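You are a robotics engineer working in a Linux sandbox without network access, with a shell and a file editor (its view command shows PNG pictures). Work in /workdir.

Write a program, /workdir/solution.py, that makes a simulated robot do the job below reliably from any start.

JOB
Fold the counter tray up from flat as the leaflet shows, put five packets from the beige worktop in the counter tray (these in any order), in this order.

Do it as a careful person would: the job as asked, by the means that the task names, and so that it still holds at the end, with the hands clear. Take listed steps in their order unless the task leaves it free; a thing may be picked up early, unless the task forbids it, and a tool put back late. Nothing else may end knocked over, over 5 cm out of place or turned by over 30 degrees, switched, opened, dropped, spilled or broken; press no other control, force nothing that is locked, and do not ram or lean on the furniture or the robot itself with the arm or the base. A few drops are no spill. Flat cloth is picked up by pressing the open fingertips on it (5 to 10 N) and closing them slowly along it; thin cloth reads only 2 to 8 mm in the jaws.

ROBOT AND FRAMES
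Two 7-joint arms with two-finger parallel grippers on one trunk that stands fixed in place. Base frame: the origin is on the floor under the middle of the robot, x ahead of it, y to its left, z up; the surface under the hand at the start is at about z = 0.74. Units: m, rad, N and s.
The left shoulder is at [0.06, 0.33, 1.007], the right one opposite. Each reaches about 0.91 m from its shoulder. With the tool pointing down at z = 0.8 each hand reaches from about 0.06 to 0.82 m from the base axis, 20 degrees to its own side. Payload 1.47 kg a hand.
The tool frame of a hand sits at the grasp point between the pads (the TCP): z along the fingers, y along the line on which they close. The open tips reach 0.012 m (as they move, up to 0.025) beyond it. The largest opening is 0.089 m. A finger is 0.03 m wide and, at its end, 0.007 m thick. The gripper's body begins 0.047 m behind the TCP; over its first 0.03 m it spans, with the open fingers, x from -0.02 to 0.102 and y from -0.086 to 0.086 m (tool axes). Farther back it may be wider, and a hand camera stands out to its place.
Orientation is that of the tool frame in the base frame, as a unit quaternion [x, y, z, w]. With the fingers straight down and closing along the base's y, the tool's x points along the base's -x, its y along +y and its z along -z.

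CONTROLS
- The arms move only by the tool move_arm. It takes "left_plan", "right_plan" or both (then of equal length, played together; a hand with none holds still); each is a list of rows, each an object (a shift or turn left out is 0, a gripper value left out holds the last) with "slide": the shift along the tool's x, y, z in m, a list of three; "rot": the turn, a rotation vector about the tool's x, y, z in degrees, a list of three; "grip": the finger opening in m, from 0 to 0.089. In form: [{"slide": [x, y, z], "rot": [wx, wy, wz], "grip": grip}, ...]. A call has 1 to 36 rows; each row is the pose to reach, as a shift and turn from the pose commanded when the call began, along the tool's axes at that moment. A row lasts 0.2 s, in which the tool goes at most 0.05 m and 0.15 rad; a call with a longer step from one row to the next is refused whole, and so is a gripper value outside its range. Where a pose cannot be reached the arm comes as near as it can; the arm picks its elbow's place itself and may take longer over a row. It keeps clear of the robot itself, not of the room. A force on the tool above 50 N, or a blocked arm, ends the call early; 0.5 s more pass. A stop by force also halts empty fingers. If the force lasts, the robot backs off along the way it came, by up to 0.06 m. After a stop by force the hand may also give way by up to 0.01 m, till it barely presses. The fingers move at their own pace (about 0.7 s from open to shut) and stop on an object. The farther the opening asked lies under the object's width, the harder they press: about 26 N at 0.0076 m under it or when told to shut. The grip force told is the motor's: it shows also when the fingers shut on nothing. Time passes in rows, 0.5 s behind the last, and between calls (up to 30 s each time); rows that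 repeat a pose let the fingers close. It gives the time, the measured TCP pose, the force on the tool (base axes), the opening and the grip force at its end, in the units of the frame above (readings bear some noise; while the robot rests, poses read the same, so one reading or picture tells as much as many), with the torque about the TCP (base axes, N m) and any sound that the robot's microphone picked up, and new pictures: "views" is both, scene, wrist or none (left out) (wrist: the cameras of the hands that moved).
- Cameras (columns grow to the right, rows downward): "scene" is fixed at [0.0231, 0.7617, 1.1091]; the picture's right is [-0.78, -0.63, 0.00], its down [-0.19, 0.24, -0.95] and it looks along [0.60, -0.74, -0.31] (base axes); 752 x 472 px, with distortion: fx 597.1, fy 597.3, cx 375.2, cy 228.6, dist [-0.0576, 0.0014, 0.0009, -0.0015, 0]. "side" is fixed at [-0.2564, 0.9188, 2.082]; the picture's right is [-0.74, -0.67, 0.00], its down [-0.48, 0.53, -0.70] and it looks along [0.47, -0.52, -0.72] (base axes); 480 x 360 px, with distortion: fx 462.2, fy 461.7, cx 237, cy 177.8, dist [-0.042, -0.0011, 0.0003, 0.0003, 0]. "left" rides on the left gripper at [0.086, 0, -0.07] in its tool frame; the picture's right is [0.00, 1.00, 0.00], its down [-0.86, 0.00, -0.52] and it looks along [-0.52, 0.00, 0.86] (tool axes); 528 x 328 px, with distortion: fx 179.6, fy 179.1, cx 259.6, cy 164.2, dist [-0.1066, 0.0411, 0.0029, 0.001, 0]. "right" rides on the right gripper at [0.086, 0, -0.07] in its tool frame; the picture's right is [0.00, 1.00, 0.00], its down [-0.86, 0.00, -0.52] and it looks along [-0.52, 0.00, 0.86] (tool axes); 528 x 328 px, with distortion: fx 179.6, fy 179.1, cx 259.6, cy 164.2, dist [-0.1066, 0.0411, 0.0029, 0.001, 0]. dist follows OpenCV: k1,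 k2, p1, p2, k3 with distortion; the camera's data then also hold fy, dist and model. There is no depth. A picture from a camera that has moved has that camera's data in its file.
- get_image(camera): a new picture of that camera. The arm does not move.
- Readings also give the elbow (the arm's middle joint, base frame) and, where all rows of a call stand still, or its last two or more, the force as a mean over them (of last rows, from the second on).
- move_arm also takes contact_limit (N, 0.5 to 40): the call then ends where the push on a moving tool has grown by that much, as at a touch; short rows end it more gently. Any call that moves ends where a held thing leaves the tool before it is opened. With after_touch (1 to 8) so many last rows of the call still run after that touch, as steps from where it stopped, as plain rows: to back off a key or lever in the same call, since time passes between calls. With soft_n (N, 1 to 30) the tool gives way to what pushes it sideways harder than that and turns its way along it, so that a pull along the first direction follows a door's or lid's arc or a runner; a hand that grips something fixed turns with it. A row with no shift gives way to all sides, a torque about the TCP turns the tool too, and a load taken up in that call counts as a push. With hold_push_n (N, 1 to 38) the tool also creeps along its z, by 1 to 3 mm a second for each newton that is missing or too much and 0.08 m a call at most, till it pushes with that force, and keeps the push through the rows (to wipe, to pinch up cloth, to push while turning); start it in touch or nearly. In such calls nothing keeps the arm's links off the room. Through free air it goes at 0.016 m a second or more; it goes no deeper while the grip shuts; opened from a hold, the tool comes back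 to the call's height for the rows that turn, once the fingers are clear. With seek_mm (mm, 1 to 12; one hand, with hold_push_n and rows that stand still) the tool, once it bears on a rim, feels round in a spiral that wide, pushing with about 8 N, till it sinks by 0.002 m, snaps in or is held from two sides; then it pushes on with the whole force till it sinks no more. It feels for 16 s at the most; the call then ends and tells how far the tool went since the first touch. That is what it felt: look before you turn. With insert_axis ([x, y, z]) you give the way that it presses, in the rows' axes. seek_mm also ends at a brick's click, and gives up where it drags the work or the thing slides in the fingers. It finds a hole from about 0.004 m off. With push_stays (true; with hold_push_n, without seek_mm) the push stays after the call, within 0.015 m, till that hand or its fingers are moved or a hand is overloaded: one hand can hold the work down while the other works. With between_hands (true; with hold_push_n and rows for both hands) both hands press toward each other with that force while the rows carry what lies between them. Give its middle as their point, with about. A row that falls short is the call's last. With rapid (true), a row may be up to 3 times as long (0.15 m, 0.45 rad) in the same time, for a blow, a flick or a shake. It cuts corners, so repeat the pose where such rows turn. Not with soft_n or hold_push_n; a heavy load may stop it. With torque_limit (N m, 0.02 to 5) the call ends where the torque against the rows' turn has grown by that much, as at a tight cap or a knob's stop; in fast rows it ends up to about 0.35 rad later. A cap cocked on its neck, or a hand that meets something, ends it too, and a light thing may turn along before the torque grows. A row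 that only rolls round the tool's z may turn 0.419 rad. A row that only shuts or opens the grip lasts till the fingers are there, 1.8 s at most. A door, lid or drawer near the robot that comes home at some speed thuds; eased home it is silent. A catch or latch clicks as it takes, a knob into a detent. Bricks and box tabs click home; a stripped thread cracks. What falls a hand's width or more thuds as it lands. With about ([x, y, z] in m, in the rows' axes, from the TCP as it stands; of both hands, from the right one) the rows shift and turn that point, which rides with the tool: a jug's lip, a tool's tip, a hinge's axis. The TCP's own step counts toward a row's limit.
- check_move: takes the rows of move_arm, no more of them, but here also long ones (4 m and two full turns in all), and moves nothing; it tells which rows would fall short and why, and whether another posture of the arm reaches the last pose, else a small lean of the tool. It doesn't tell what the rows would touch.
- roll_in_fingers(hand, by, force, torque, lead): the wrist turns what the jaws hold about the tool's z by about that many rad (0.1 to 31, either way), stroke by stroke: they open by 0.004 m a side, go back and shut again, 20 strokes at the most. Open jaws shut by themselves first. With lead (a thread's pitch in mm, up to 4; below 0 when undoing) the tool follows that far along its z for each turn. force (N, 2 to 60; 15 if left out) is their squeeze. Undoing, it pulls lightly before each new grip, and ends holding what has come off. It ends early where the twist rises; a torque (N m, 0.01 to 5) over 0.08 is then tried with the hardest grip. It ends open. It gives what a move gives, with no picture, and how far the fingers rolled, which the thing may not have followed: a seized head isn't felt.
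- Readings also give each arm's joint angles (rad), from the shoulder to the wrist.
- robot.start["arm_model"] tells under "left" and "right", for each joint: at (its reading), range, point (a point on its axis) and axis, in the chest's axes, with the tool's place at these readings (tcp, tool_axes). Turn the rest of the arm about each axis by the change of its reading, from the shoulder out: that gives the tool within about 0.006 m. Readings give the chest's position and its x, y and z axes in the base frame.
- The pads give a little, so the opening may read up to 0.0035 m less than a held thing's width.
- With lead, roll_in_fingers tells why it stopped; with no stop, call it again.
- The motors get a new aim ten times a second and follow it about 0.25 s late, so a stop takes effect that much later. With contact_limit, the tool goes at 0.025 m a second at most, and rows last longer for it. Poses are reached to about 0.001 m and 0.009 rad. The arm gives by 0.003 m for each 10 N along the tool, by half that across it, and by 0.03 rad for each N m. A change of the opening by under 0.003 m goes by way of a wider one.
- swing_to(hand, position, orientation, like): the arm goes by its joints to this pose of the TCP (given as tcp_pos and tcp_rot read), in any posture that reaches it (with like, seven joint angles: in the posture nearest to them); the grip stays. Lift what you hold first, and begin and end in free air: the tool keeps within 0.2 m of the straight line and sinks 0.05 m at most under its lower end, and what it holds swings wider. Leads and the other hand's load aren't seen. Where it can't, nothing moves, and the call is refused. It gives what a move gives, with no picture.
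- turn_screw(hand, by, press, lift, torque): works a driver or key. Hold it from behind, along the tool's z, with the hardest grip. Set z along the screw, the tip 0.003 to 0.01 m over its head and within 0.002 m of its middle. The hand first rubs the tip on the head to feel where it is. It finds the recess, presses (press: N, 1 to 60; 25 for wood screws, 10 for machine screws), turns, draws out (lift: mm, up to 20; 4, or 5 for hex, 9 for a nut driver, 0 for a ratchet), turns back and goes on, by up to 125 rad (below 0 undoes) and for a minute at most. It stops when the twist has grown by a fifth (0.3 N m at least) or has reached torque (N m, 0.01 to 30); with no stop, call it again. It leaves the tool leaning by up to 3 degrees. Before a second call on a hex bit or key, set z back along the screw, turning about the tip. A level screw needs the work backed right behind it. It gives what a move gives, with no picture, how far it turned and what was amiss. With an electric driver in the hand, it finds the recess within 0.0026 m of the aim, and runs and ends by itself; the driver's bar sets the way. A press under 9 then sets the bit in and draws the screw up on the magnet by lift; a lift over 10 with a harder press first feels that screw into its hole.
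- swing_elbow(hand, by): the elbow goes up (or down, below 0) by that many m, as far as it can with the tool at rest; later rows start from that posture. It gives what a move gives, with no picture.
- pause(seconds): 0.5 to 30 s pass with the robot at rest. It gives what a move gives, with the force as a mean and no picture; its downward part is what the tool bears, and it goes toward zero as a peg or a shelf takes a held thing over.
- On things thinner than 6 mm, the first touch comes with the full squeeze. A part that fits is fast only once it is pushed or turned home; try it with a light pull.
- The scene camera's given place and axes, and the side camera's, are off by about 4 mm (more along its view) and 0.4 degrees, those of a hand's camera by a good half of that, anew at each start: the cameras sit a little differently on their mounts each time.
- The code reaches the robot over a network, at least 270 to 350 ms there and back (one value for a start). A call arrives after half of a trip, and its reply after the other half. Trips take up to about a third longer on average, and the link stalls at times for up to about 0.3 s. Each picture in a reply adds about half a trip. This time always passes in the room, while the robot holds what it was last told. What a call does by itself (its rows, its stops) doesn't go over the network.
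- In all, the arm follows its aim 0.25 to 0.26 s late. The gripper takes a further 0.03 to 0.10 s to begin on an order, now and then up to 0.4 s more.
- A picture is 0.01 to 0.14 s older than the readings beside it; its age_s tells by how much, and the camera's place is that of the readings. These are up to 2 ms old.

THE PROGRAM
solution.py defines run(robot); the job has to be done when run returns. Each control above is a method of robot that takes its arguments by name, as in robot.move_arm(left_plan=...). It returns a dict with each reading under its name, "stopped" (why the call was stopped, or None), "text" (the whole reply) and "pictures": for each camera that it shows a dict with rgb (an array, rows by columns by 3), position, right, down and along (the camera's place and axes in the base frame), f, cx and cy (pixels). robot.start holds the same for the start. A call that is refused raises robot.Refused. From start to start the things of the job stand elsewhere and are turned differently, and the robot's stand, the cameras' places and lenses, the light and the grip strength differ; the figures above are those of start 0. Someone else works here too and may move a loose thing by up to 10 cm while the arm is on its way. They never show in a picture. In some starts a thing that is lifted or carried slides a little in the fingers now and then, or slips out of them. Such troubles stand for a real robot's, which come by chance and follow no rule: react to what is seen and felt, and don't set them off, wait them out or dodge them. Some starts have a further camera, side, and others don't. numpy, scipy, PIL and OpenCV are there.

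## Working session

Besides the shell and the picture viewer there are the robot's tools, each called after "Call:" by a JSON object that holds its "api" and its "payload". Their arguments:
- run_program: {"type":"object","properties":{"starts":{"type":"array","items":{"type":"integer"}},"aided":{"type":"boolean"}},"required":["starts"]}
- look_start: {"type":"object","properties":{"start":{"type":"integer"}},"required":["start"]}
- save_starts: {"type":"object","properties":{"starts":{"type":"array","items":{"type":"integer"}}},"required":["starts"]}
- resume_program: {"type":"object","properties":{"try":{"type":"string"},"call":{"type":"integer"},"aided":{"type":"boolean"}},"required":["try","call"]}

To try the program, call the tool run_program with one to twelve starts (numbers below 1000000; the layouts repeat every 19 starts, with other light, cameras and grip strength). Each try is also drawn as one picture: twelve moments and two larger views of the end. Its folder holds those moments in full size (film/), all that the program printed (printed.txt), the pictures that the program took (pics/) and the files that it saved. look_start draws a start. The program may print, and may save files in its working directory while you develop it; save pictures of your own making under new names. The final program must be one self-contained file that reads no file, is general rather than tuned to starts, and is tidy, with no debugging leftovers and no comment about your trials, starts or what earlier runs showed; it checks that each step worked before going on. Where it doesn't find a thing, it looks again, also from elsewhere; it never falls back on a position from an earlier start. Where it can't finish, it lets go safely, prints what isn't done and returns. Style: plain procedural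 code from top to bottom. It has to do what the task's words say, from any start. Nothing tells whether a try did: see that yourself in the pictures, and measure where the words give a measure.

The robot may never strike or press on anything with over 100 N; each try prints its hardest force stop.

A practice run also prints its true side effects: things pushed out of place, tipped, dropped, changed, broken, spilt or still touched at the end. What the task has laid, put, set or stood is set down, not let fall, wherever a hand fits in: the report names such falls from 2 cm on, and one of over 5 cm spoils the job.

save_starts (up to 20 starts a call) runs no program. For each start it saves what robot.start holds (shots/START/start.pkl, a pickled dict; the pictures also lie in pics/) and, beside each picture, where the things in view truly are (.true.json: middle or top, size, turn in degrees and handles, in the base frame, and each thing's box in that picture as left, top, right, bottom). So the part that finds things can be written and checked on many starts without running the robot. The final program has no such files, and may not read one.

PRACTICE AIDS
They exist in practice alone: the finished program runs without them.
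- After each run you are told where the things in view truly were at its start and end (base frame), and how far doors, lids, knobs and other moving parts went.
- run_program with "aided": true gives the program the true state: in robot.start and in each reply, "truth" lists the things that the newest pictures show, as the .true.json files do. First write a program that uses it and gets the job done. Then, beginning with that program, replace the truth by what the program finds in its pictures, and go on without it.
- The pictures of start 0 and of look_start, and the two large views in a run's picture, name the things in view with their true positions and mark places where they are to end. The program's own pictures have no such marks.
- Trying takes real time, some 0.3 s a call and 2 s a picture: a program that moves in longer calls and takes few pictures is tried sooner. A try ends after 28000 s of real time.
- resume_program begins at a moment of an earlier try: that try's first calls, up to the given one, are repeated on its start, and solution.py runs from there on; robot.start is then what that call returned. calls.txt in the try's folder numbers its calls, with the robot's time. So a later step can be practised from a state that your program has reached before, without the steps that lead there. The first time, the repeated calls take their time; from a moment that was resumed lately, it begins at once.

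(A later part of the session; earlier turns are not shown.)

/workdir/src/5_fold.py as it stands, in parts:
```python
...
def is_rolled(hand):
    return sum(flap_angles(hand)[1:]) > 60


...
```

```bash
cd /workdir && sed -n 960,1410p solution.py
```

```text
    move({hand: [end_pose(hand, (outside, height), 8)]}, 0.004)
    for farther in np.linspace(0, 0.006, 5):
        move({hand: [on_flap(*ROLL[0])]}, 0.004)
        if force_on(hand) @ at_ends(hand)[0] > 3:
            break
    move({hand: [on_flap(*stage) for stage in ROLL[1:]]}, 0.006)
    if force_on(hand) @ unit(at_ends(hand)[0] + UP) < 1:
        raise Failed("the pad lost the end flap")
    move({hand: [on_flap(*ROLL[-1], opening=opening) for opening in np.linspace(0.05, 0, 10)]})
    move({hand: [on_flap(*ROLL[-1][:2], 15, opening=opening, finger=-1) for opening in np.linspace(0.004, 0.058, 10)]})


def astride(hand, gap, height, spare=0.0, lean=0):
    """The pose with a finger on each side of the end wall: the inner one that gap from it, the outer one that spare."""
    opening = (gap + 0.01 + spare) / np.cos(np.radians(lean))
    return end_pose(hand, (HALF_LENGTH - 0.0085 - gap, height), lean, opening=opening, finger=-1)


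def pinch_end(hand):
    """Tuck the flap in and shut the fingers on the end wall. The other hand lets go, so that the tray can follow."""
    move({hand: [astride(hand, *stage) for stage in TUCK]}, 0.004)
    move({OTHER[hand]: [raised(opened(measured(OTHER[hand]), 0), height) for height in (0.005, 0.08)]})
    poses = [astride(hand, *stage) for stage in PINCH]
    move({hand: poses + [opened(poses[-1], 0)] * 2}, 0.004)
    for _ in range(5):
        if measured(hand)[2] > 4 * CARD:
            wait(2)
    if not 2 * CARD < measured(hand)[2] <= 4 * CARD:
        raise Failed("the end wall did not close between the fingers")


def draw_end(hand):
    """Grip the end wall higher up and draw its inner half down, till the tabs click into the slots."""
    clicks, high = state["clicks"], astride(hand, 0, 0.015)
    for _ in range(3):
        move({hand: [opened(measured(hand), 0.018)] * 2 + [opened(high, 0.018)]}, 0.005)
        move({hand: [opened(high, 0.004)] * 2 + [braced(hand, opened(raised(high, -0.008), 0.004), UP * 15)] * 4}, 0.002)
        move({hand: [opened(raised(high, -0.005), 0.004)]})
        if state["clicks"] > clicks:
            break
    free = opened(state["aim"][hand], 0.03 if state["clicks"] > clicks else 0.089)
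    move({hand: [free] * 2})
    move({hand: [raised(free, 0.08)]})


def press_end(hand):
    """Press on the top of the end wall with the shut fingertips, so that its tabs go home."""
    c, u, v = axes(state["tray"])
    top = tips_at(c + u * SIDE[hand] * (HALF_LENGTH - 0.006) + UP * 0.056, pointing_down(v))
    travel({hand: raised(top, 0.03)})
    move({hand: [raised(top, 0.03)] * 3 + [raised(top, 0.008)]})
    with contextlib.suppress(Failed):
        move({hand: [top, braced(hand, top, UP * 20)]}, 0.003)
        if force_on(hand)[2] > 4:
            move({hand: [state["aim"][hand]] * 12}, hold_push_n=26)
    move({hand: [top, raised(top, 0.03)]}, 0.01)


def gather_end(hand):
    """Push a flap that has sprung open upright with the outer finger, and bring the inner one over it."""
    poses = [end_pose(hand, (out, up), lean, opening=opening) for out, up, lean, opening in GATHER]
    travel({hand: raised(poses[0], 0.08)})
    lower({hand: poses[0]})
    move({hand: poses[1:]}, 0.006)


def fold_end(hand):
    """One hand holds the floor down. The other rolls its end over and locks it: each of the two tabs has to click."""
    end, clicks = SIDE[hand], state["clicks"]
    if not any(flap_angles(hand)):
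        pry(hand, at_ends, 0, END_PRY)
        believe_flap(end, PRIED)
        locate_tray()
    if not is_locked(end):
        hold_tray(OTHER[hand])
        try:
            if is_rolled(hand):
                gather_end(hand)
            else:
                roll_end(hand)
            pinch_end(hand)
            draw_end(hand)
            press_end(hand)
        except Failed:
            move({hand: [opened(measured(hand), 0.089)] * 2})
            raise
        finally:
            state["tabs"][end] += state["clicks"] - clicks
            believe_flap(end, LOCKED if is_locked(end) else SPRUNG)
    if not is_locked(end):
        raise Failed("the tabs did not click")
    state["folds"].update({("ear", side, end): 90.0 for side in (1, -1)})
    pressed, u, _ = axes(state["tray"])
    locate_tray()
    if abs((axes(state["tray"])[0] - pressed) @ u) > 0.004:
        press_end(hand)
        locate_tray()


# ---------------------------------------------------------------- packets, and room to work

GRASP_HEIGHT, GRASP_OPENING, CARRY = 0.031, 0.062, 0.105
# The openings that hold a packet lightly, across it and by its ends. A hard grip can crush it.
SQUEEZE, END_SQUEEZE = 0.0335, 0.070
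FINGER_BOX, FLOOR = ((0.015, PACKET_WIDTH / 2 + 0.012),), ((HALF_LENGTH - 0.004, HALF_WIDTH),)
# Packets lie crosswise in the tray and in a zigzag, which leaves room for the fingers: places from its middle.
ZIGZAG = np.array([(0.028 * (-1) ** abs(i), 0.048 * i, np.pi / 2) for i in range(-2, 3)])


def box_points(box):
    return place_grid((0, 0, 0), (*box, 0), (box[0] / 3, box[1] / 3, 1))


def hand_for(place):
    return "left" if place[1] > state["tray"][1] else "right"


def step_aside(hand):
    travel({hand: lookout(hand, 0.19, 0.26)})


def grasp_at(hand, place, heading=-45):
    """The pose that closes across a packet, with the camera nearest that heading. Far off, the wrist leans back."""
    c, u, _ = axes(place)
    camera = min((u, -u), key=lambda way: abs(heading_of(hand, pointing_down(way)) - heading))
    home = (SHOULDER * (1, SIDE[hand], 1) - c) * (1, 1, 0)
    for lean in range(0, 36, 5):
        pose = c + UP * GRASP_HEIGHT, leaning(home, lean) @ pointing_down(camera), GRASP_OPENING
        if stretch(hand, raised(pose, CRUISE - GRASP_HEIGHT)) < REACH:
            break
    lowest = np.abs(pose[1][2]) @ (0.015, GRASP_OPENING / 2 + 0.007, tip_length(GRASP_OPENING))
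    return raised(pose, max(lowest + 0.003 - GRASP_HEIGHT, 0))


def is_far(place):
    return grasp_at(hand_for(place), place)[1][2, 2] > -0.99


def by_its_ends(place):
    """Whether a packet lies so near a wall or another packet that the fingers have more room at its ends."""
    outside = np.sign(clearance(state["tray"], axes(place)[0], FLOOR))
    others = [other for other in state["packets"] + state["inside"] if np.linalg.norm((other - place)[:2]) > 0.025]

    def finger_room(*box):
        points = in_base(place, box_points(box))
        return min([(outside * clearance(state["tray"], points, FLOOR)).min() - 0.012]
                   + [clearance(other, points, PACKET_BOX).min() + 0.008 for other in others])

    return finger_room(0.015, 0.039) < min(0, finger_room(0.052, 0.015) - 0.004)


def holding(hand):
    return hand in state["taken"] and measured(hand)[2] > state["aim"][hand][2] and state["reply"][hand + "_gripper_force"] > 2


def find_again(hand, place):
    """Look at a packet on the worktop from right above it."""
    for _ in range(4):
        travel({hand: raised(grasp_at(hand, place), CRUISE - GRASP_HEIGHT)})
        views = look([hand])
        found = find_packets(views, place[:2], (0.025, 0.025), 1)
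        if not found:
            break
        shift, place = np.linalg.norm((found[0] - place)[:2]), found[0]
        if shift < 0.015:
            return place
    raise Failed("a packet was not where it had been seen")


def pick(hand, place):
    """Grip the packet at that place. Gives the pose that does."""
    grasp, squeeze = grasp_at(hand, place), SQUEEZE
    if by_its_ends(place):
        grasp, squeeze = opened(grasp_at(hand, place + (0, 0, np.pi / 2)), 0.089), END_SQUEEZE
    travel({hand: raised(grasp, 0.06)})
    lower({hand: grasp})
    move({hand: [opened(grasp, squeeze)] * 2})
    state["taken"] = {hand: grasp}
    if not holding(hand):
        raise Failed("the fingers closed on no packet")
    return grasp


def set_down(hand, goal, slack=0.018):
    """Carry the held packet to the goal, lower it till it bears on something, and let go."""
    goal = opened(goal, state["aim"][hand][2])
    travel({hand: raised(goal, CARRY - GRASP_HEIGHT)}, CARRY)
    if holding(hand):
        move({hand: [raised(goal, -0.005)]}, 0.005, contact_limit=3)
    if not holding(hand):
        raise Failed("a packet slipped out of the fingers")
    if measured(hand)[0][2] > goal[0][2] + slack:
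        raise Failed("a packet met something on its way down")
    release = opened(measured(hand), min(measured(hand)[2] + 0.0095, 0.089))
    move({hand: [release] * 2})
    state["taken"] = {}
    move({hand: [raised(release, CRUISE - GRASP_HEIGHT)]}, 0.02)


def in_the_way(packet, places):
    """Whether a packet lies where the blank slides through these places, or where the hands fold it at the last."""
    hull = packet_parts([packet])[0]
    return clearance(places[-1], hull, WORKSPACE).min() < 0 or any(clearance(place, hull, BLANK + FLANKS).min() < 0.008 for place in places)


def park(index, places):
    """Move a packet to the nearest free spot within easy reach that is out of the tray's way."""
    packet = state["packets"][index]
    hand = hand_for(packet)
    spots = place_grid(packet, (0.3, 0.3, 0), (0.015, 0.015, 1))
    good = (room("to_edge", spots) > 0.06) & (room("to_back", spots) > 0.08) & (spots[:, 1] * SIDE[hand] > 0.05)
    good &= np.hypot(spots[:, 0] - SHOULDER[0], np.abs(spots[:, 1]) - SHOULDER[1]) < REACH - 0.04
    for other in state["packets"][:index] + state["packets"][index + 1:]:
        good &= np.linalg.norm((spots - other)[:, :2], axis=1) > 0.095
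    spots = sorted(spots[good], key=lambda spot: np.linalg.norm(spot - packet))
    nudges = [(0.015 * a, 0.015 * b, 0) for a, b in CORNERS]
    spot = next((spot for spot in spots if not any(in_the_way(spot + nudge, places) for nudge in nudges)), None)
    if spot is None:
        raise Failed("there was no free spot for a packet")
    packet = find_again(hand, packet)
    grasp = pick(hand, packet)
    set_down(hand, (grasp[0] + np.r_[(spot - packet)[:2], 0], *grasp[1:]))
    state["packets"][index] = np.r_[spot[:2], packet[2]]
    travel({hand: lookout(hand)})


def shortfall(places, back):
    """By how much each place misses what the next folds need, with that hand at the far wall: at most 0 is good."""
    def at(*points):
        return in_base(places, [(u, v, 0) for u, v in points])[..., :2]

    def overreach(hand, u, v):
        return np.hypot(np.linalg.norm(at((u * SIDE[hand], v))[:, 0] - SHOULDER[:2] * (1, SIDE[hand]), axis=1), 0.1) - REACH

    if min(state["folds"]["wall", side] for side in (1, -1)) < 60:
        borne = at((0, -0.145), (0.153, -0.09), (-0.153, -0.09), (0.285, 0), (-0.285, 0))
        arm = at((0, 0.13))[:, 0] - SHOULDER[:2] * (1, SIDE[back])
        past_other_arm = (places[:, 2] - np.arctan2(arm[:, 1], arm[:, 0])) * SIDE[back]
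        needs = [overreach(back, 0.018, 0.168), 0.22 * (0.545 - past_other_arm), 0.45 - places[:, 0]]
    else:
        borne = at((0.153, -0.105), (-0.153, -0.105), (0.285, -0.02), (-0.285, -0.02))
        needs = [overreach(hand, 0.16, 0.13) for hand in HANDS] + [0.43 - places[:, 0]]
    tall = at(*[(u, 0.129) for u in np.linspace(-0.22, 0.22, 7)], (0.26, 0.07), (-0.26, 0.07))
    return np.max(needs + [0.005 - room("to_edge", borne).min(axis=1), 0.06 - room("to_back", tall).min(axis=1),
                           np.abs(places[:, 1]) - 0.15, 0.2 * (np.abs(places[:, 2]) - 0.45)], axis=0)


def working_place():
    """The nearest place where the tray can be folded, and the hand for its far wall there."""
    for hand in HANDS:
        if shortfall(state["tray"][None], hand)[0] + state["margin"] <= 0:
            return state["tray"], hand
    places = place_grid((0.55, 0, 0), (0.12, 0.15, 0.45), (0.005, 0.01, 0.025))
    effort = np.linalg.norm((places - state["tray"]) * (1, 1, 0.25), axis=1)
    cost = np.array([effort + 20 * np.maximum(shortfall(places, hand) + state["margin"] + 0.015, 0) for hand in HANDS])
    hand, best = np.unravel_index(np.argmin(cost), cost.shape)
    return places[best], HANDS[hand]


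def slide_tray(goal):
    """Take the card lightly between two pads at its ends and slide it to the goal."""
    for lean in range(0, 25, 4):
        if max(stretch(hand, end_pose(hand, (at_ends(hand)[2], 0), 4.5, side=-lean)) for hand in HANDS) < REACH - 0.01:
            break
    pose = flank(at_ends, dict.fromkeys(HANDS, -lean))
    move({hand: [pose(hand, 0.008, 0, (0, 1)), pose(hand, 0, 0, (5, 1))] for hand in HANDS}, 0.004)
    for state["tray"] in np.linspace(state["tray"], goal, 4)[1:]:
        move({hand: [pose(hand, 0, 0.0005, (5, 0))] for hand in HANDS}, 0.008)
    move({hand: [pose(hand, 0.008, 0.001), pose(hand, 0.008, 0.07)] for hand in HANDS})
    locate_tray()


def make_room():
    """Bring the tray to where both hands can fold it, with no packet in the way."""
    for _ in range(3):
        goal, state["back"] = working_place()
        places = np.linspace(state["tray"], goal, 8)
        for index, packet in enumerate(state["packets"]):
            if in_the_way(packet, places):
                park(index, places)
        locate_tray()
        if np.linalg.norm((goal - state["tray"]) * (1, 1, 0.25)) < 0.012:
            return
        slide_tray(goal)


def from_tray(slot):
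    """A place that is given from the tray's middle, in the base frame."""
    return np.r_[in_base(state["tray"], [(slot[1], slot[0], 0)])[0, :2], state["tray"][2] + slot[2]]


def plan_slots():
    """Places from the tray's middle, from right to left, for the packets that are not yet in it, and how crowded they are."""
    count = PACKET_COUNT - len(state["inside"])
    spots = place_grid((0, 0, 0), (0.028, 0.096, 0), (0.007, 0.008, 1))
    slots = np.vstack([spots, spots + (0, 0, np.pi / 2)])
    places = np.array([from_tray(slot) for slot in slots])
    points = in_base(places, np.vstack([box_points(box) for box in PACKET_BOX + FINGER_BOX]))

    def overlap(place, boxes):
        return np.maximum(0.002 - clearance(place, points, boxes), 0).sum(axis=1)

    def cost(plan):
        return alone[plan].sum() + np.triu(paired[plan][:, plan], 1).sum()

    alone = 0.01 * np.linalg.norm((slots[:, None] - ZIGZAG) * (1, 1, 0.01), axis=2).min(axis=1)
    alone += sum(overlap(place, PACKET_BOX) for place in state["inside"])
    paired = np.array([overlap(place, PACKET_BOX + FINGER_BOX) for place in places])
    paired = (paired + paired.T) / 2
    plans = [list(np.argsort(alone)[:count])] + np.random.default_rng(0).integers(len(slots), size=(300, count)).tolist()
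    for plan in plans:
        for _ in range(4 * count):
            plan.pop(0)
            plan.append(np.argmin(alone + paired[plan].sum(axis=0)))
    plan = min(plans, key=cost)
    return sorted(slots[plan], key=lambda slot: slot[1]), cost(plan)


def lay_flat(packet):
    """Brush over a packet in the tray, just above the rim. If it leans on a wall, it tips over to where there is room."""
    def room_ahead(place):
        points = in_base(place, box_points((PACKET_WIDTH / 2, 0.025)) + (0, 0.06, 0))
        return min([-clearance(state["tray"], points, FLOOR).max()]
                   + [clearance(other, points, PACKET_BOX).min() for other in state["inside"] if other is not packet])

    place = max(place_grid(packet, (0, 0, np.pi), (1, 1, np.pi / 12)), key=room_ahead)
    hand, way = hand_for(packet), axes(place)[2]
    position, rotation, _ = raised(grasp_at(hand, place), WALL + 0.004)
    start, end = ((position + way * along, rotation, 0.0) for along in (-0.055, 0.035))
    step_aside(OTHER[hand])
    travel({hand: raised(start, 0.04)})
    lower({hand: start})
    move({hand: [end]}, 0.005, contact_limit=2.5)
    # The packet rises as it comes upright, so the fingers go on uphill.
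    move({hand: [(state["aim"][hand][0] + way * 0.04 + UP * 0.02, rotation, 0.0)]}, 0.005, contact_limit=4)


def straighten():
    """Take the packet that lies most askew in the tray to a place where it leaves room for the rest."""
    askew = [min(np.linalg.norm((from_tray(slot) - packet)[:2]) for slot in ZIGZAG) for packet in state["inside"]]
    packet = state["inside"].pop(np.argmax(askew))
    goal = min((from_tray(slot) for slot in plan_slots()[0]), key=lambda place: np.linalg.norm((place - packet)[:2]))
    hand = hand_for(packet)
    step_aside(OTHER[hand])
    turned = np.pi / 2 * by_its_ends(packet)
    pick(hand, packet)
    set_down(hand, grasp_at(hand, goal + (0, 0, turned)))
    state["inside"].append(goal)


def stow(hand, packet, slot):
    """Put a packet in the tray."""
    step_aside(OTHER[hand])
    packet = find_again(hand, packet)
    if by_its_ends(packet):
        raise Failed("there was no room to grip a packet")
    pick(hand, packet)
    travel({hand: opened(raised(grasp_at(hand, from_tray(slot)), CARRY - GRASP_HEIGHT + CARD), SQUEEZE)}, CARRY)
    if holding(hand):
        confirm_tray(HANDS)
    set_down(hand, raised(grasp_at(hand, from_tray(slot)), CARD))


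def fill_tray():
    """Stow the packets from the tray's middle outward, so that none is carried over another, and count them."""
    at_a_wall = [packet for packet in state["inside"] if clearance(state["tray"], axes(packet)[0], FLOOR) > -PACKET_LENGTH / 2]
    for packet in at_a_wall:
        lay_flat(packet)
    if at_a_wall:
        take_stock()
    for index, packet in enumerate(state["packets"]):
        if is_far(packet) or by_its_ends(packet):
            park(index, [state["tray"]])
    if state["packets"] and plan_slots()[1] > 0.05:
        straighten()
    slots = plan_slots()[0] if state["packets"] else []
    state["packets"].sort(key=lambda packet: abs(packet[1] - state["tray"][1]))
    while state["packets"]:
        hand = hand_for(state["packets"][0])
        count = sum(hand_for(packet) == hand for packet in state["packets"])
        stow(hand, state["packets"][0], slots.pop(count - 1 if hand == "right" else -count))
        state["packets"].pop(0)
    locate_tray()
    look_inside()
    if len(state["inside"]) < PACKET_COUNT:
        raise Failed(f"only {len(state['inside'])} packets were seen in the tray")


# ---------------------------------------------------------------- the job

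def begin(robot):
    folds = {("wall", side): 0.0 for side in (1, -1)}
    folds.update({("ear", side, end): 0.0 for side in (1, -1) for end in (1, -1)})
    folds.update({(crease, end): 0.0 for crease in FLAP for end in (1, -1)})
    state.update(robot=robot, reply=robot.start, table=0.74, mount={hand: np.zeros(6) for hand in HANDS},
                 beige={}, folds=folds, packets=[], inside=[], taken={}, clicks=0, tabs={1: 0, -1: 0}, margin=0.0)
    state["aim"] = {hand: measured(hand) for hand in HANDS}


def let_go():
    """Ease every push, put a held packet back where it lay, and lift both hands clear."""
    for hand in HANDS:
        with contextlib.suppress(Failed):
            position, rotation, opening = measured(hand)
            if np.linalg.norm(force_on(hand)) > 4:
                move({hand: [(position + unit(force_on(hand)) * 0.004, rotation, state["aim"][hand][2])]})
            if holding(hand):
                set_down(hand, state["taken"][hand], CARRY)
            elif opening > CARD and state["reply"][hand + "_gripper_force"] > 3:
                move({hand: [opened(state["aim"][hand], opening + 0.015)] * 2})
    state["taken"] = {}
    for hand in HANDS:
        with contextlib.suppress(Failed):
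            move({hand: [raised(state["aim"][hand], max(state["table"] + CRUISE - measured(hand)[0][2], 0))]}, 0.02)


def persist(step, arguments, tries):
    """Do a step. Where it fails, let go, look at everything anew, clear the way and try again."""
    for attempt in range(tries):
        try:
            if attempt and step is not survey:
                take_stock()
            if attempt and step not in (survey, make_room, fill_tray):
                make_room()
            return step(*arguments)
        except Failed:
            let_go()
            if attempt == tries - 1:
                raise


def run(robot):
    begin(robot)
    steps = (("find the tray", survey, (), 1),
             ("make room", make_room, (), 6),
             ("fold the long walls up", fold_walls, (), 6),
             ("bring the ends within reach", make_room, (), 6),
             ("fold the left ears in", fold_ears, ("left",), 6),
             ("fold the right ears in", fold_ears, ("right",), 6),
             ("roll the left end over and lock it", fold_end, ("left",), 6),
             ("roll the right end over and lock it", fold_end, ("right",), 6),
             ("put five packets in the tray", fill_tray, (), 12))
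    for i, (_, step, arguments, tries) in enumerate(steps):
        try:
            persist(step, arguments, tries)
        except Failed as failure:
            print(f"Stopped: {failure}. Not done: {'; '.join(left[0] for left in steps[i:])}.")
            return
    with contextlib.suppress(Failed):
        travel({hand: lookout(hand, 0.25, 0.26) for hand in HANDS})
    print("The tray is folded and locked, and five packets lie in it.")
```

```bash
cd /workdir && cat dev/final.sh; echo ----; cp solution.py /tmp/keep.py; sh dev/final.sh; diff dev/clean_154.py solution.py; cp /tmp/keep.py solution.py; cmp solution.py dev/clean_154.py && echo restored
```

```text
cd /workdir
python3 - <<'PY'
import glob, ast
parts = [open(f).read().strip("\n") for f in sorted(glob.glob("src/*.py"))]
text = "\n\n\n".join(parts) + "\n"
ast.parse(text)
open("solution.py", "w").write(text)
PY
----
794c794,795
<     c, u, _ = axes(state["tray"])
---
>     located = state["tray"]
>     c, u, _ = axes(located)
798a800
>     shift = state["tray"] - located
806a809,811
>     # One camera measures less well than two, so a small shift that it saw before the touch counts only half.
>     if np.linalg.norm(shift[:2]) < 0.006:
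>         state["tray"] = state["tray"] - shift / 2
restored
```

```bash
cd /workdir && ls -d */ | head -50; ls tries 2>/dev/null | tail -20; cat dev/ends.sh dev/locks.py | head -80
```

```text
dev/
pics/
runs/
shots/
src/
src_bak1/
src_bak10/
src_bak11/
src_bak12/
src_bak13/
src_bak14/
src_bak2/
src_bak3/
src_bak4/
src_bak5/
src_bak6/
src_bak7/
src_bak8/
src_bak9/
start0/
tmp/
for d in /workdir/runs/$1_*; do echo "## $d"; grep -E 'draw_end|pinch_end|press_end|heard.*click|FAILED|gather|== fold_end' $d/log.txt | sed -E 's/\[ +/[/g; s/([^ ]) +/\1 /g; s/ e\[[^]]*\]//g' | awk '{printf "%s;", $0} /FAILED|==/{print ""}' | sed -E 's/ +/ /g; s/draw_end/D/g; s/pinch_end/N/g; s/press_end/P/g; s/heard[^;]*/CLICK/g; s/ [0-9]+ (N:3|D:[46789]|D:1[0-9]|P:5|P:10)[^;]*;//g; s/[lr] e? ?f\[[^]]*\] g0\.[0-9]\/[0-9]+ \| //g; s/\| [lr] e? ?f[^;]*//g' | cut -c1-400 ; done
import re,sys,glob
for f in sorted(sum((glob.glob('/workdir/runs/%s_*/log.txt'%n) for n in sys.argv[1:]),[])):
    L=open(f).read().replace('np.float64','').split('\n'); out=[]; cur=None; hand=None
    for l in L:
        if re.search(r'(roll_end|gather_end):\d+ ',l):
            if cur is None or any(x.startswith('L') for x in cur): cur=[]; out.append(cur)
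            m=re.search(r'([lr]) e\[[^]]*\] f\[([^\]]*)\] g([\d.]+)/(\d+)',l)
            cur[:]=[m.group(1)+l.split()[0], 'T%s/%s'%m.group(3,4)]
        elif cur is not None and re.search(r'(lock_end|press_end|draw_end):\d+ ',l):
            m=re.search(r'%s e\[[^]]*\] f\[([^\]]*)\] g([\d.]+)/(\d+)'%cur[0][0],l)
            if m: cur.append('%s%s:%.0f/%s,z%s'%('L' if 'press_end' not in l else 'P',re.search(r'_end:(\d+)',l).group(1),float(m.group(2)),m.group(3),m.group(1).split()[2]))
        elif cur is not None and 'heard' in l: cur.append('CLICK%d'%l.count('click'))
        elif cur is not None and 'FAILED' in l and 'fold_end' in l: cur.append('FAIL')
    print(f.split('/')[-2])
    for c in out: print('   ',' '.join(x for x in c if not re.match(r'P(5|9):|L(12|14):(29|30|31)/',x)))
```

```bash
cd /workdir && grep -n "sum(flap_angles(hand)\[1:\]) > 60" src/*.py && sed -i 's/return sum(flap_angles(hand)\[1:\]) > 60/return sum(flap_angles(hand)[1:]) > 55/' src/5_fold.py && sh dev/final.sh && diff dev/clean_154.py solution.py; python3 -m pyflakes solution.py 2>&1 | head; python3 -c "import ast;ast.parse(open('solution.py').read());print('ok')"; cp solution.py dev/clean_160.py; cp -r src src_bak15
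```

```text
src/5_fold.py:77:    return sum(flap_angles(hand)[1:]) > 60
794c794,795
<     c, u, _ = axes(state["tray"])
---
>     located = state["tray"]
>     c, u, _ = axes(located)
798a800
>     shift = state["tray"] - located
806a809,811
>     # One camera measures less well than two, so a small shift that it saw before the touch counts only half.
>     if np.linalg.norm(shift[:2]) < 0.006:
>         state["tray"] = state["tray"] - shift / 2
820c825
<     return sum(flap_angles(hand)[1:]) > 60
---
>     return sum(flap_angles(hand)[1:]) > 55
python3.13: No module named pyflakes
ok
```

Call:
{"api": "run_program", "payload": {"starts": [400,401,402,403,404,405,406,407,408,409], "aided": false}}

```text
start 400: the program ran to its end; ended at 996 s after 495 calls; force stops 0; side effects: none; picture: runs/160_start400/film.png
truly, at the start (base frame, m): counter tray middle [0.637, 0.084, 0.741], turned -128.0 degrees; packet middle [0.708, 0.395, 0.76], turned -71.0 degrees; counter tray inside top [0.641, 0.081, 0.743], turned -128.0 degrees; packet middle [0.62, -0.347, 0.76], turned -93.0 degrees; packet middle [0.595, 0.408, 0.76], turned -118.0 degrees; packet middle [0.502, -0.229, 0.76], turned -59.0 degrees; packet middle [0.51, 0.39, 0.76], turned -82.0 degrees; counter tray right inner wall middle [0.489, -0.104, 0.741], turned to 0.0 degrees (shut 90.0, open 0.0); counter tray right wall top middle [0.508, -0.081, 0.741], turned to 0.0 degrees (shut 90.0, open 0.0); counter tray right outer wall middle [0.526, -0.058, 0.741], turned to 0.0 degrees (shut 90.0, open 0.0); counter tray right front ear middle [0.443, 0.002, 0.741], turned to 0.0 degrees (shut 90.0, open 0.0); counter tray right back ear middle [0.603, -0.124, 0.741],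 turned to 0.0 degrees (shut 90.0, open 0.0); counter tray front wall middle [0.556, 0.147, 0.741], turned to 0.0 degrees (shut 90.0, open 0.0); counter tray back wall middle [0.718, 0.02, 0.741], turned to 0.0 degrees (shut 90.0, open 0.0)
truly, at the end (base frame, m): counter tray middle [0.559, -0.077, 0.741], turned -91.0 degrees; packet middle [0.585, -0.173, 0.763], turned -1.0 degrees; counter tray inside top [0.563, -0.077, 0.743], turned -91.0 degrees; packet middle [0.531, -0.124, 0.763], turned -1.0 degrees; packet middle [0.586, -0.079, 0.763], turned 179.0 degrees; packet middle [0.531, -0.027, 0.763], turned 179.0 degrees; packet middle [0.588, 0.019, 0.763], turned 178.0 degrees; counter tray left wall top middle [0.562, 0.073, 0.794], turned to 94.6 degrees (shut 90.0, open 0.0); counter tray right wall top middle [0.556, -0.227, 0.794], turned to 94.8 degrees (shut 90.0, open 0.0); counter tray left outer wall middle [0.562, 0.077, 0.768], turned to 89.5 degrees (shut 90.0, open 0.0); counter tray right outer wall middle [0.556, -0.23, 0.768], turned to 89.5 degrees (shut 90.0, open 0.0); counter tray left inner wall middle [0.562, 0.069, 0.768], turned to 84.6 degrees (shut 90.0, open 0.0); counter tray right inner wall middle [0.556, -0.223, 0.768], turned to 84.4 degrees (shut 90.0, open 0.0); counter tray left front ear middle [0.518, 0.074, 0.769], turned to 89.6 degrees (shut 90.0, open 0.0); counter tray right front ear middle [0.512, -0.226, 0.769], turned to 89.6 degrees (shut 90.0, open 0.0); counter tray left back ear middle [0.603, 0.072, 0.766], turned to 89.7 degrees (shut 90.0, open 0.0)
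truly, parts that move: counter tray right inner wall turns from 90 (shut) to 0 (open) degrees: 0 at the start, 0 to 109 on the way, 84.4 at the end; counter tray right wall top turns from 90 (shut) to 0 (open) degrees: 0 at the start, 0 to 98.7 on the way, 94.8 at the end; counter tray right outer wall turns from 90 (shut) to 0 (open) degrees: 0 at the start, 0 to 90.5 on the way, 89.5 at the end; counter tray right front ear turns from 90 (shut) to 0 (open) degrees: 0 at the start, -27.8 to 150.7 on the way, 89.6 at the end; counter tray right back ear turns from 90 (shut) to 0 (open) degrees: 0 at the start, -27.8 to 153.2 on the way, 89.7 at the end; counter tray front wall turns from 90 (shut) to 0 (open) degrees: 0 at the start, 0 to 148.1 on the way, 86.4 at the end; counter tray back wall turns from 90 (shut) to 0 (open) degrees: 0 at the start, 0 to 148.1 on the way, 91.4 at the end; counter tray left front ear turns from 90 (shut) to 0 (open) degrees: 0 at the start, -27.8 to 152.6 on the way, 89.6 at the end
The tray is folded and locked, and five packets lie in it.

start 401: the program ran to its end; ended at 768 s after 355 calls; force stops 0; side effects: none; picture: runs/160_start401/film.png
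truly, at the start (base frame, m): counter tray middle [0.56, -0.008, 0.741], turned 95.0 degrees; packet middle [0.716, 0.296, 0.76], turned -57.0 degrees; counter tray inside top [0.556, -0.009, 0.743], turned 95.0 degrees; packet middle [0.473, -0.378, 0.76], turned -61.0 degrees; packet middle [0.702, -0.295, 0.76], turned -93.0 degrees; packet middle [0.569, 0.354, 0.76], turned -82.0 degrees; packet middle [0.458, 0.342, 0.76], turned -96.0 degrees; counter tray left back ear middle [0.474, -0.2, 0.741], turned to 0.0 degrees (shut 90.0, open 0.0); counter tray right back ear middle [0.444, 0.167, 0.741], turned to 0.0 degrees (shut 90.0, open 0.0); counter tray left outer wall middle [0.575, -0.188, 0.741], turned to 0.0 degrees (shut 90.0, open 0.0); counter tray left wall top middle [0.578, -0.217, 0.741], turned to 0.0 degrees (shut 90.0, open 0.0); counter tray right wall top middle [0.543, 0.201, 0.741], turned to 0.0 degrees (shut 90.0, open 0.0); counter tray right inner wall middle [0.541, 0.23, 0.741], turned to 0.0 degrees (shut 90.0, open 0.0); counter tray left inner wall middle [0.58, -0.247, 0.741], turned to 0.0 degrees (shut 90.0, open 0.0); counter tray right outer wall middle [0.546, 0.171, 0.741], turned to 0.0 degrees (shut 90.0, open 0.0); counter tray back wall middle [0.458, -0.017, 0.741], turned to 0.0 degrees (shut 90.0, open 0.0)
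truly, at the end (base frame, m): counter tray middle [0.519, 0.021, 0.741], turned 106.0 degrees; packet middle [0.52, 0.122, 0.763], turned -165.0 degrees; counter tray inside top [0.515, 0.02, 0.743], turned 106.0 degrees; packet middle [0.547, 0.03, 0.763], turned -164.0 degrees; packet middle [0.506, -0.032, 0.763], turned 16.0 degrees; packet middle [0.484, 0.057, 0.763], turned -167.0 degrees; packet middle [0.572, -0.062, 0.763], turned 17.0 degrees; counter tray left wall top middle [0.561, -0.123, 0.794], turned to 94.7 degrees (shut 90.0, open 0.0); counter tray right wall top middle [0.478, 0.165, 0.794], turned to 93.7 degrees (shut 90.0, open 0.0); counter tray left outer wall middle [0.562, -0.127, 0.768], turned to 89.5 degrees (shut 90.0, open 0.0); counter tray right outer wall middle [0.477, 0.168, 0.768], turned to 89.5 degrees (shut 90.0, open 0.0); counter tray left inner wall middle [0.56, -0.12, 0.768], turned to 84.5 degrees (shut 90.0, open 0.0); counter tray right inner wall middle [0.479, 0.162, 0.768], turned to 85.6 degrees (shut 90.0, open 0.0); counter tray left back ear middle [0.518, -0.136, 0.769], turned to 89.6 degrees (shut 90.0, open 0.0); counter tray left front ear middle [0.601, -0.112, 0.767], turned to 89.6 degrees (shut 90.0, open 0.0); counter tray right back ear middle [0.435, 0.153, 0.769], turned to 89.6 degrees (shut 90.0, open 0.0)
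truly, parts that move: counter tray left back ear turns from 90 (shut) to 0 (open) degrees: 0 at the start, -21.8 to 150.7 on the way, 89.6 at the end; counter tray right back ear turns from 90 (shut) to 0 (open) degrees: 0 at the start, -21.8 to 148.8 on the way, 89.6 at the end; counter tray left outer wall turns from 90 (shut) to 0 (open) degrees: 0 at the start, 0 to 90.6 on the way, 89.5 at the end; counter tray left wall top turns from 90 (shut) to 0 (open) degrees: 0 at the start, 0 to 99 on the way, 94.7 at the end; counter tray right wall top turns from 90 (shut) to 0 (open) degrees: 0 at the start, 0 to 97.8 on the way, 93.7 at the end; counter tray right inner wall turns from 90 (shut) to 0 (open) degrees: 0 at the start, 0 to 109 on the way, 85.6 at the end; counter tray left inner wall turns from 90 (shut) to 0 (open) degrees: 0 at the start, 0 to 109.3 on the way, 84.5 at the end; counter tray right outer wall turns from 90 (shut) to 0 (open) degrees: 0 at the start, 0 to 92.3 on the way, 89.5 at the end
The tray is folded and locked, and five packets lie in it.

start 402: the program ran to its end; ended at 816 s after 392 calls; force stops 0; side effects: none; picture: runs/160_start402/film.png
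truly, at the start (base frame, m): counter tray middle [0.597, 0.04, 0.741], turned -113.0 degrees; packet middle [0.455, 0.416, 0.76], turned -97.0 degrees; counter tray inside top [0.6, 0.039, 0.743], turned -113.0 degrees; packet middle [0.553, 0.355, 0.76], turned -106.0 degrees; packet middle [0.565, -0.295, 0.76], turned -85.0 degrees; packet middle [0.472, -0.268, 0.76], turned -111.0 degrees; packet middle [0.695, 0.38, 0.76], turned -88.0 degrees; counter tray left front ear middle [0.574, 0.249, 0.741], turned to 0.0 degrees (shut 90.0, open 0.0); counter tray front wall middle [0.502, 0.08, 0.741], turned to 0.0 degrees (shut 90.0, open 0.0); counter tray right front ear middle [0.432, -0.091, 0.741], turned to 0.0 degrees (shut 90.0, open 0.0); counter tray right wall top middle [0.516, -0.154, 0.741], turned to 0.0 degrees (shut 90.0, open 0.0); counter tray left outer wall middle [0.666, 0.206, 0.741], turned to 0.0 degrees (shut 90.0, open 0.0); counter tray right outer wall middle [0.527, -0.126, 0.741], turned to 0.0 degrees (shut 90.0, open 0.0); counter tray right inner wall middle [0.505, -0.181, 0.741], turned to 0.0 degrees (shut 90.0, open 0.0); counter tray left wall top middle [0.678, 0.234, 0.741], turned to 0.0 degrees (shut 90.0, open 0.0); counter tray left inner wall middle [0.689, 0.261, 0.741], turned to 0.0 degrees (shut 90.0, open 0.0)
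truly, at the end (base frame, m): counter tray middle [0.525, 0.017, 0.741], turned -112.0 degrees; packet middle [0.486, -0.018, 0.763], turned -16.0 degrees; counter tray inside top [0.528, 0.015, 0.743], turned -112.0 degrees; packet middle [0.512, -0.083, 0.763], turned -22.0 degrees; packet middle [0.551, 0.006, 0.763], turned 158.0 degrees; packet middle [0.517, 0.071, 0.763], turned 158.0 degrees; packet middle [0.587, 0.096, 0.763], turned 158.0 degrees; counter tray right wall top middle [0.468, -0.123, 0.794], turned to 94.4 degrees (shut 90.0, open 0.0); counter tray left wall top middle [0.581, 0.156, 0.794], turned to 93.9 degrees (shut 90.0, open 0.0); counter tray right outer wall middle [0.467, -0.126, 0.768], turned to 89.5 degrees (shut 90.0, open 0.0); counter tray left outer wall middle [0.582, 0.159, 0.768], turned to 89.5 degrees (shut 90.0, open 0.0); counter tray right inner wall middle [0.47, -0.119, 0.768], turned to 84.8 degrees (shut 90.0, open 0.0); counter tray left inner wall middle [0.58, 0.152, 0.768], turned to 85.4 degrees (shut 90.0, open 0.0); counter tray right front ear middle [0.428, -0.106, 0.769], turned to 89.6 degrees (shut 90.0, open 0.0); counter tray left front ear middle [0.54, 0.172, 0.769], turned to 89.6 degrees (shut 90.0, open 0.0); counter tray right back ear middle [0.507, -0.138, 0.767], turned to 89.6 degrees (shut 90.0, open 0.0)
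truly, parts that move: counter tray left front ear turns from 90 (shut) to 0 (open) degrees: 0 at the start, -22.7 to 151 on the way, 89.6 at the end; counter tray front wall turns from 90 (shut) to 0 (open) degrees: 0 at the start, 0 to 145.9 on the way, 86.3 at the end; counter tray right front ear turns from 90 (shut) to 0 (open) degrees: 0 at the start, -22.7 to 151 on the way, 89.6 at the end; counter tray right wall top turns from 90 (shut) to 0 (open) degrees: 0 at the start, 0 to 98.9 on the way, 94.4 at the end; counter tray left outer wall turns from 90 (shut) to 0 (open) degrees: 0 at the start, -0.1 to 91.9 on the way, 89.5 at the end; counter tray right outer wall turns from 90 (shut) to 0 (open) degrees: 0 at the start, 0 to 90.6 on the way, 89.5 at the end; counter tray right inner wall turns from 90 (shut) to 0 (open) degrees: 0 at the start, 0 to 109.5 on the way, 84.8 at the end; counter tray left wall top turns from 90 (shut) to 0 (open) degrees: 0 at the start, 0 to 98.6 on the way, 93.9 at the end
The tray is folded and locked, and five packets lie in it.

start 403: the program ran to its end; ended at 824 s after 391 calls; force stops 0; side effects: none; picture: runs/160_start403/film.png
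truly, at the start (base frame, m): counter tray middle [0.581, -0.022, 0.741], turned 68.0 degrees; packet middle [0.441, 0.365, 0.76], turned -97.0 degrees; counter tray inside top [0.577, -0.02, 0.743], turned 68.0 degrees; packet middle [0.719, -0.268, 0.76], turned -93.0 degrees; packet middle [0.7, 0.298, 0.76], turned -86.0 degrees; packet middle [0.51, -0.358, 0.76], turned -98.0 degrees; packet middle [0.509, 0.263, 0.76], turned -64.0 degrees; counter tray left wall top middle [0.502, -0.216, 0.741], turned to 0.0 degrees (shut 90.0, open 0.0); counter tray left inner wall middle [0.491, -0.243, 0.741], turned to 0.0 degrees (shut 90.0, open 0.0); counter tray left outer wall middle [0.513, -0.188, 0.741], turned to 0.0 degrees (shut 90.0, open 0.0); counter tray left back ear middle [0.417, -0.154, 0.741], turned to 0.0 degrees (shut 90.0, open 0.0); counter tray left front ear middle [0.606, -0.231, 0.741], turned to 0.0 degrees (shut 90.0, open 0.0); counter tray right back ear middle [0.555, 0.187, 0.741], turned to 0.0 degrees (shut 90.0, open 0.0); counter tray right outer wall middle [0.648, 0.145, 0.741], turned to 0.0 degrees (shut 90.0, open 0.0); counter tray back wall middle [0.485, 0.017, 0.741], turned to 0.0 degrees (shut 90.0, open 0.0); counter tray right wall top middle [0.659, 0.173, 0.741], turned to 0.0 degrees (shut 90.0, open 0.0)
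truly, at the end (base frame, m): counter tray middle [0.536, -0.007, 0.741], turned 74.0 degrees; packet middle [0.563, -0.016, 0.763], turned 164.0 degrees; counter tray inside top [0.532, -0.006, 0.743], turned 74.0 degrees; packet middle [0.523, 0.048, 0.763], turned 164.0 degrees; packet middle [0.492, -0.044, 0.763], turned -16.0 degrees; packet middle [0.537, -0.109, 0.763], turned -16.0 degrees; packet middle [0.59, 0.076, 0.763], turned 164.0 degrees; counter tray right wall top middle [0.577, 0.138, 0.794], turned to 94.7 degrees (shut 90.0, open 0.0); counter tray left wall top middle [0.495, -0.151, 0.794], turned to 93.9 degrees (shut 90.0, open 0.0); counter tray right outer wall middle [0.578, 0.141, 0.768], turned to 89.5 degrees (shut 90.0, open 0.0); counter tray left outer wall middle [0.494, -0.155, 0.768], turned to 89.5 degrees (shut 90.0, open 0.0); counter tray right inner wall middle [0.576, 0.134, 0.768], turned to 84.5 degrees (shut 90.0, open 0.0); counter tray left inner wall middle [0.496, -0.148, 0.768], turned to 85.3 degrees (shut 90.0, open 0.0); counter tray right front ear middle [0.62, 0.126, 0.769], turned to 89.6 degrees (shut 90.0, open 0.0); counter tray right back ear middle [0.535, 0.15, 0.769], turned to 89.6 degrees (shut 90.0, open 0.0); counter tray left back ear middle [0.453, -0.139, 0.769], turned to 89.6 degrees (shut 90.0, open 0.0)
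truly, parts that move: counter tray left wall top turns from 90 (shut) to 0 (open) degrees: 0 at the start, 0 to 99 on the way, 93.9 at the end; counter tray left inner wall turns from 90 (shut) to 0 (open) degrees: 0 at the start, 0 to 108 on the way, 85.3 at the end; counter tray left outer wall turns from 90 (shut) to 0 (open) degrees: 0 at the start, 0 to 90.6 on the way, 89.5 at the end; counter tray left back ear turns from 90 (shut) to 0 (open) degrees: 0 at the start, -21.2 to 151.4 on the way, 89.6 at the end; counter tray left front ear turns from 90 (shut) to 0 (open) degrees: 0 at the start, -27.3 to 159.6 on the way, 89.6 at the end; counter tray right back ear turns from 90 (shut) to 0 (open) degrees: 0 at the start, -21.2 to 148.7 on the way, 89.6 at the end; counter tray right outer wall turns from 90 (shut) to 0 (open) degrees: 0 at the start, -0.1 to 92.2 on the way, 89.5 at the end; counter tray back wall turns from 90 (shut) to 0 (open) degrees: 0 at the start, 0 to 145.3 on the way, 86.1 at the end
The tray is folded and locked, and five packets lie in it.

start 404: the program ran to its end; ended at 797 s after 377 calls; force stops 0; side effects: none; picture: runs/160_start404/film.png
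truly, at the start (base frame, m): counter tray middle [0.54, -0.094, 0.741], turned 94.0 degrees; packet middle [0.535, 0.247, 0.76], turned -84.0 degrees; counter tray inside top [0.536, -0.094, 0.743], turned 94.0 degrees; packet middle [0.393, -0.398, 0.76], turned -114.0 degrees; packet middle [0.364, 0.252, 0.76], turned -87.0 degrees; packet middle [0.497, -0.447, 0.76], turned -79.0 degrees; packet middle [0.688, 0.205, 0.76], turned -97.0 degrees; counter tray left inner wall middle [0.559, -0.332, 0.741], turned to 0.0 degrees (shut 90.0, open 0.0); counter tray left wall top middle [0.556, -0.303, 0.741], turned to 0.0 degrees (shut 90.0, open 0.0); counter tray right back ear middle [0.424, 0.082, 0.741], turned to 0.0 degrees (shut 90.0, open 0.0); counter tray left outer wall middle [0.554, -0.273, 0.741], turned to 0.0 degrees (shut 90.0, open 0.0); counter tray right inner wall middle [0.521, 0.145, 0.741], turned to 0.0 degrees (shut 90.0, open 0.0); counter tray right wall top middle [0.524, 0.116, 0.741], turned to 0.0 degrees (shut 90.0, open 0.0); counter tray right outer wall middle [0.526, 0.086, 0.741], turned to 0.0 degrees (shut 90.0, open 0.0); counter tray left back ear middle [0.453, -0.285, 0.741], turned to 0.0 degrees (shut 90.0, open 0.0); counter tray left front ear middle [0.656, -0.27, 0.741], turned to 0.0 degrees (shut 90.0, open 0.0)
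truly, at the end (base frame, m): counter tray middle [0.47, -0.06, 0.741], turned 106.0 degrees; packet middle [0.429, -0.023, 0.763], turned -164.0 degrees; counter tray inside top [0.466, -0.061, 0.743], turned 106.0 degrees; packet middle [0.471, 0.039, 0.763], turned -163.0 degrees; packet middle [0.497, -0.051, 0.763], turned -164.0 degrees; packet middle [0.455, -0.114, 0.763], turned 16.0 degrees; packet middle [0.522, -0.144, 0.763], turned 17.0 degrees; counter tray right wall top middle [0.428, 0.084, 0.794], turned to 93.5 degrees (shut 90.0, open 0.0); counter tray left wall top middle [0.513, -0.204, 0.794], turned to 94.2 degrees (shut 90.0, open 0.0); counter tray right outer wall middle [0.427, 0.088, 0.768], turned to 89.5 degrees (shut 90.0, open 0.0); counter tray left outer wall middle [0.514, -0.207, 0.768], turned to 89.5 degrees (shut 90.0, open 0.0); counter tray right inner wall middle [0.429, 0.081, 0.768], turned to 85.7 degrees (shut 90.0, open 0.0); counter tray left inner wall middle [0.512, -0.2, 0.768], turned to 85.0 degrees (shut 90.0, open 0.0); counter tray right front ear middle [0.469, 0.096, 0.767], turned to 89.6 degrees (shut 90.0, open 0.0); counter tray right back ear middle [0.387, 0.072, 0.767], turned to 89.6 degrees (shut 90.0, open 0.0); counter tray left front ear middle [0.554, -0.192, 0.767], turned to 89.6 degrees (shut 90.0, open 0.0)
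truly, parts that move: counter tray left inner wall turns from 90 (shut) to 0 (open) degrees: 0 at the start, 0 to 110.1 on the way, 85 at the end; counter tray left wall top turns from 90 (shut) to 0 (open) degrees: 0 at the start, 0 to 99.1 on the way, 94.2 at the end; counter tray right back ear turns from 90 (shut) to 0 (open) degrees: 0 at the start, -17.1 to 149.1 on the way, 89.6 at the end; counter tray left outer wall turns from 90 (shut) to 0 (open) degrees: 0 at the start, 0 to 90.6 on the way, 89.5 at the end; counter tray right inner wall turns from 90 (shut) to 0 (open) degrees: 0 at the start, 0 to 108 on the way, 85.7 at the end; counter tray right wall top turns from 90 (shut) to 0 (open) degrees: 0 at the start, 0 to 97.8 on the way, 93.5 at the end; counter tray right outer wall turns from 90 (shut) to 0 (open) degrees: 0 at the start, -0.1 to 92.6 on the way, 89.5 at the end; counter tray left back ear turns from 90 (shut) to 0 (open) degrees: 0 at the start, -17.1 to 156 on the way, 89.6 at the end
The tray is folded and locked, and five packets lie in it.

start 405: the program ran to its end; ended at 862 s after 406 calls; force stops 0; side effects: none; picture: runs/160_start405/film.png
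truly, at the start (base frame, m): counter tray middle [0.536, 0.137, 0.741], turned -79.0 degrees; packet middle [0.454, -0.243, 0.76], turned -64.0 degrees; counter tray inside top [0.54, 0.138, 0.743], turned -79.0 degrees; packet middle [0.539, 0.466, 0.76], turned -92.0 degrees; packet middle [0.449, 0.505, 0.76], turned -79.0 degrees; packet middle [0.614, -0.205, 0.76], turned -91.0 degrees; packet middle [0.71, 0.428, 0.76], turned -111.0 degrees; counter tray left wall top middle [0.496, 0.343, 0.741], turned to 0.0 degrees (shut 90.0, open 0.0); counter tray left outer wall middle [0.502, 0.314, 0.741], turned to 0.0 degrees (shut 90.0, open 0.0); counter tray left inner wall middle [0.491, 0.372, 0.741], turned to 0.0 degrees (shut 90.0, open 0.0); counter tray left front ear middle [0.401, 0.299, 0.741], turned to 0.0 degrees (shut 90.0, open 0.0); counter tray left back ear middle [0.601, 0.337, 0.741], turned to 0.0 degrees (shut 90.0, open 0.0); counter tray right front ear middle [0.47, -0.063, 0.741], turned to 0.0 degrees (shut 90.0, open 0.0); counter tray right outer wall middle [0.57, -0.04, 0.741], turned to 0.0 degrees (shut 90.0, open 0.0); counter tray right wall top middle [0.575, -0.069, 0.741], turned to 0.0 degrees (shut 90.0, open 0.0); counter tray front wall middle [0.434, 0.118, 0.741], turned to 0.0 degrees (shut 90.0, open 0.0)
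truly, at the end (base frame, m): counter tray middle [0.494, 0.091, 0.741], turned -75.0 degrees; packet middle [0.544, 0.006, 0.763], turned 16.0 degrees; counter tray inside top [0.498, 0.093, 0.743], turned -75.0 degrees; packet middle [0.48, 0.038, 0.763], turned 15.0 degrees; packet middle [0.521, 0.098, 0.763], turned -165.0 degrees; packet middle [0.454, 0.13, 0.763], turned -164.0 degrees; packet middle [0.497, 0.191, 0.763], turned -165.0 degrees; counter tray right wall top middle [0.534, -0.053, 0.794], turned to 94.8 degrees (shut 90.0, open 0.0); counter tray left wall top middle [0.454, 0.236, 0.794], turned to 94.2 degrees (shut 90.0, open 0.0); counter tray right outer wall middle [0.534, -0.057, 0.768], turned to 89.5 degrees (shut 90.0, open 0.0); counter tray left outer wall middle [0.453, 0.24, 0.768], turned to 89.5 degrees (shut 90.0, open 0.0); counter tray right inner wall middle [0.533, -0.05, 0.768], turned to 84.4 degrees (shut 90.0, open 0.0); counter tray right front ear middle [0.491, -0.065, 0.769], turned to 89.6 degrees (shut 90.0, open 0.0); counter tray left inner wall middle [0.455, 0.233, 0.768], turned to 85.1 degrees (shut 90.0, open 0.0); counter tray left front ear middle [0.412, 0.225, 0.769], turned to 89.6 degrees (shut 90.0, open 0.0); counter tray right back ear middle [0.574, -0.042, 0.766], turned to 89.6 degrees (shut 90.0, open 0.0)
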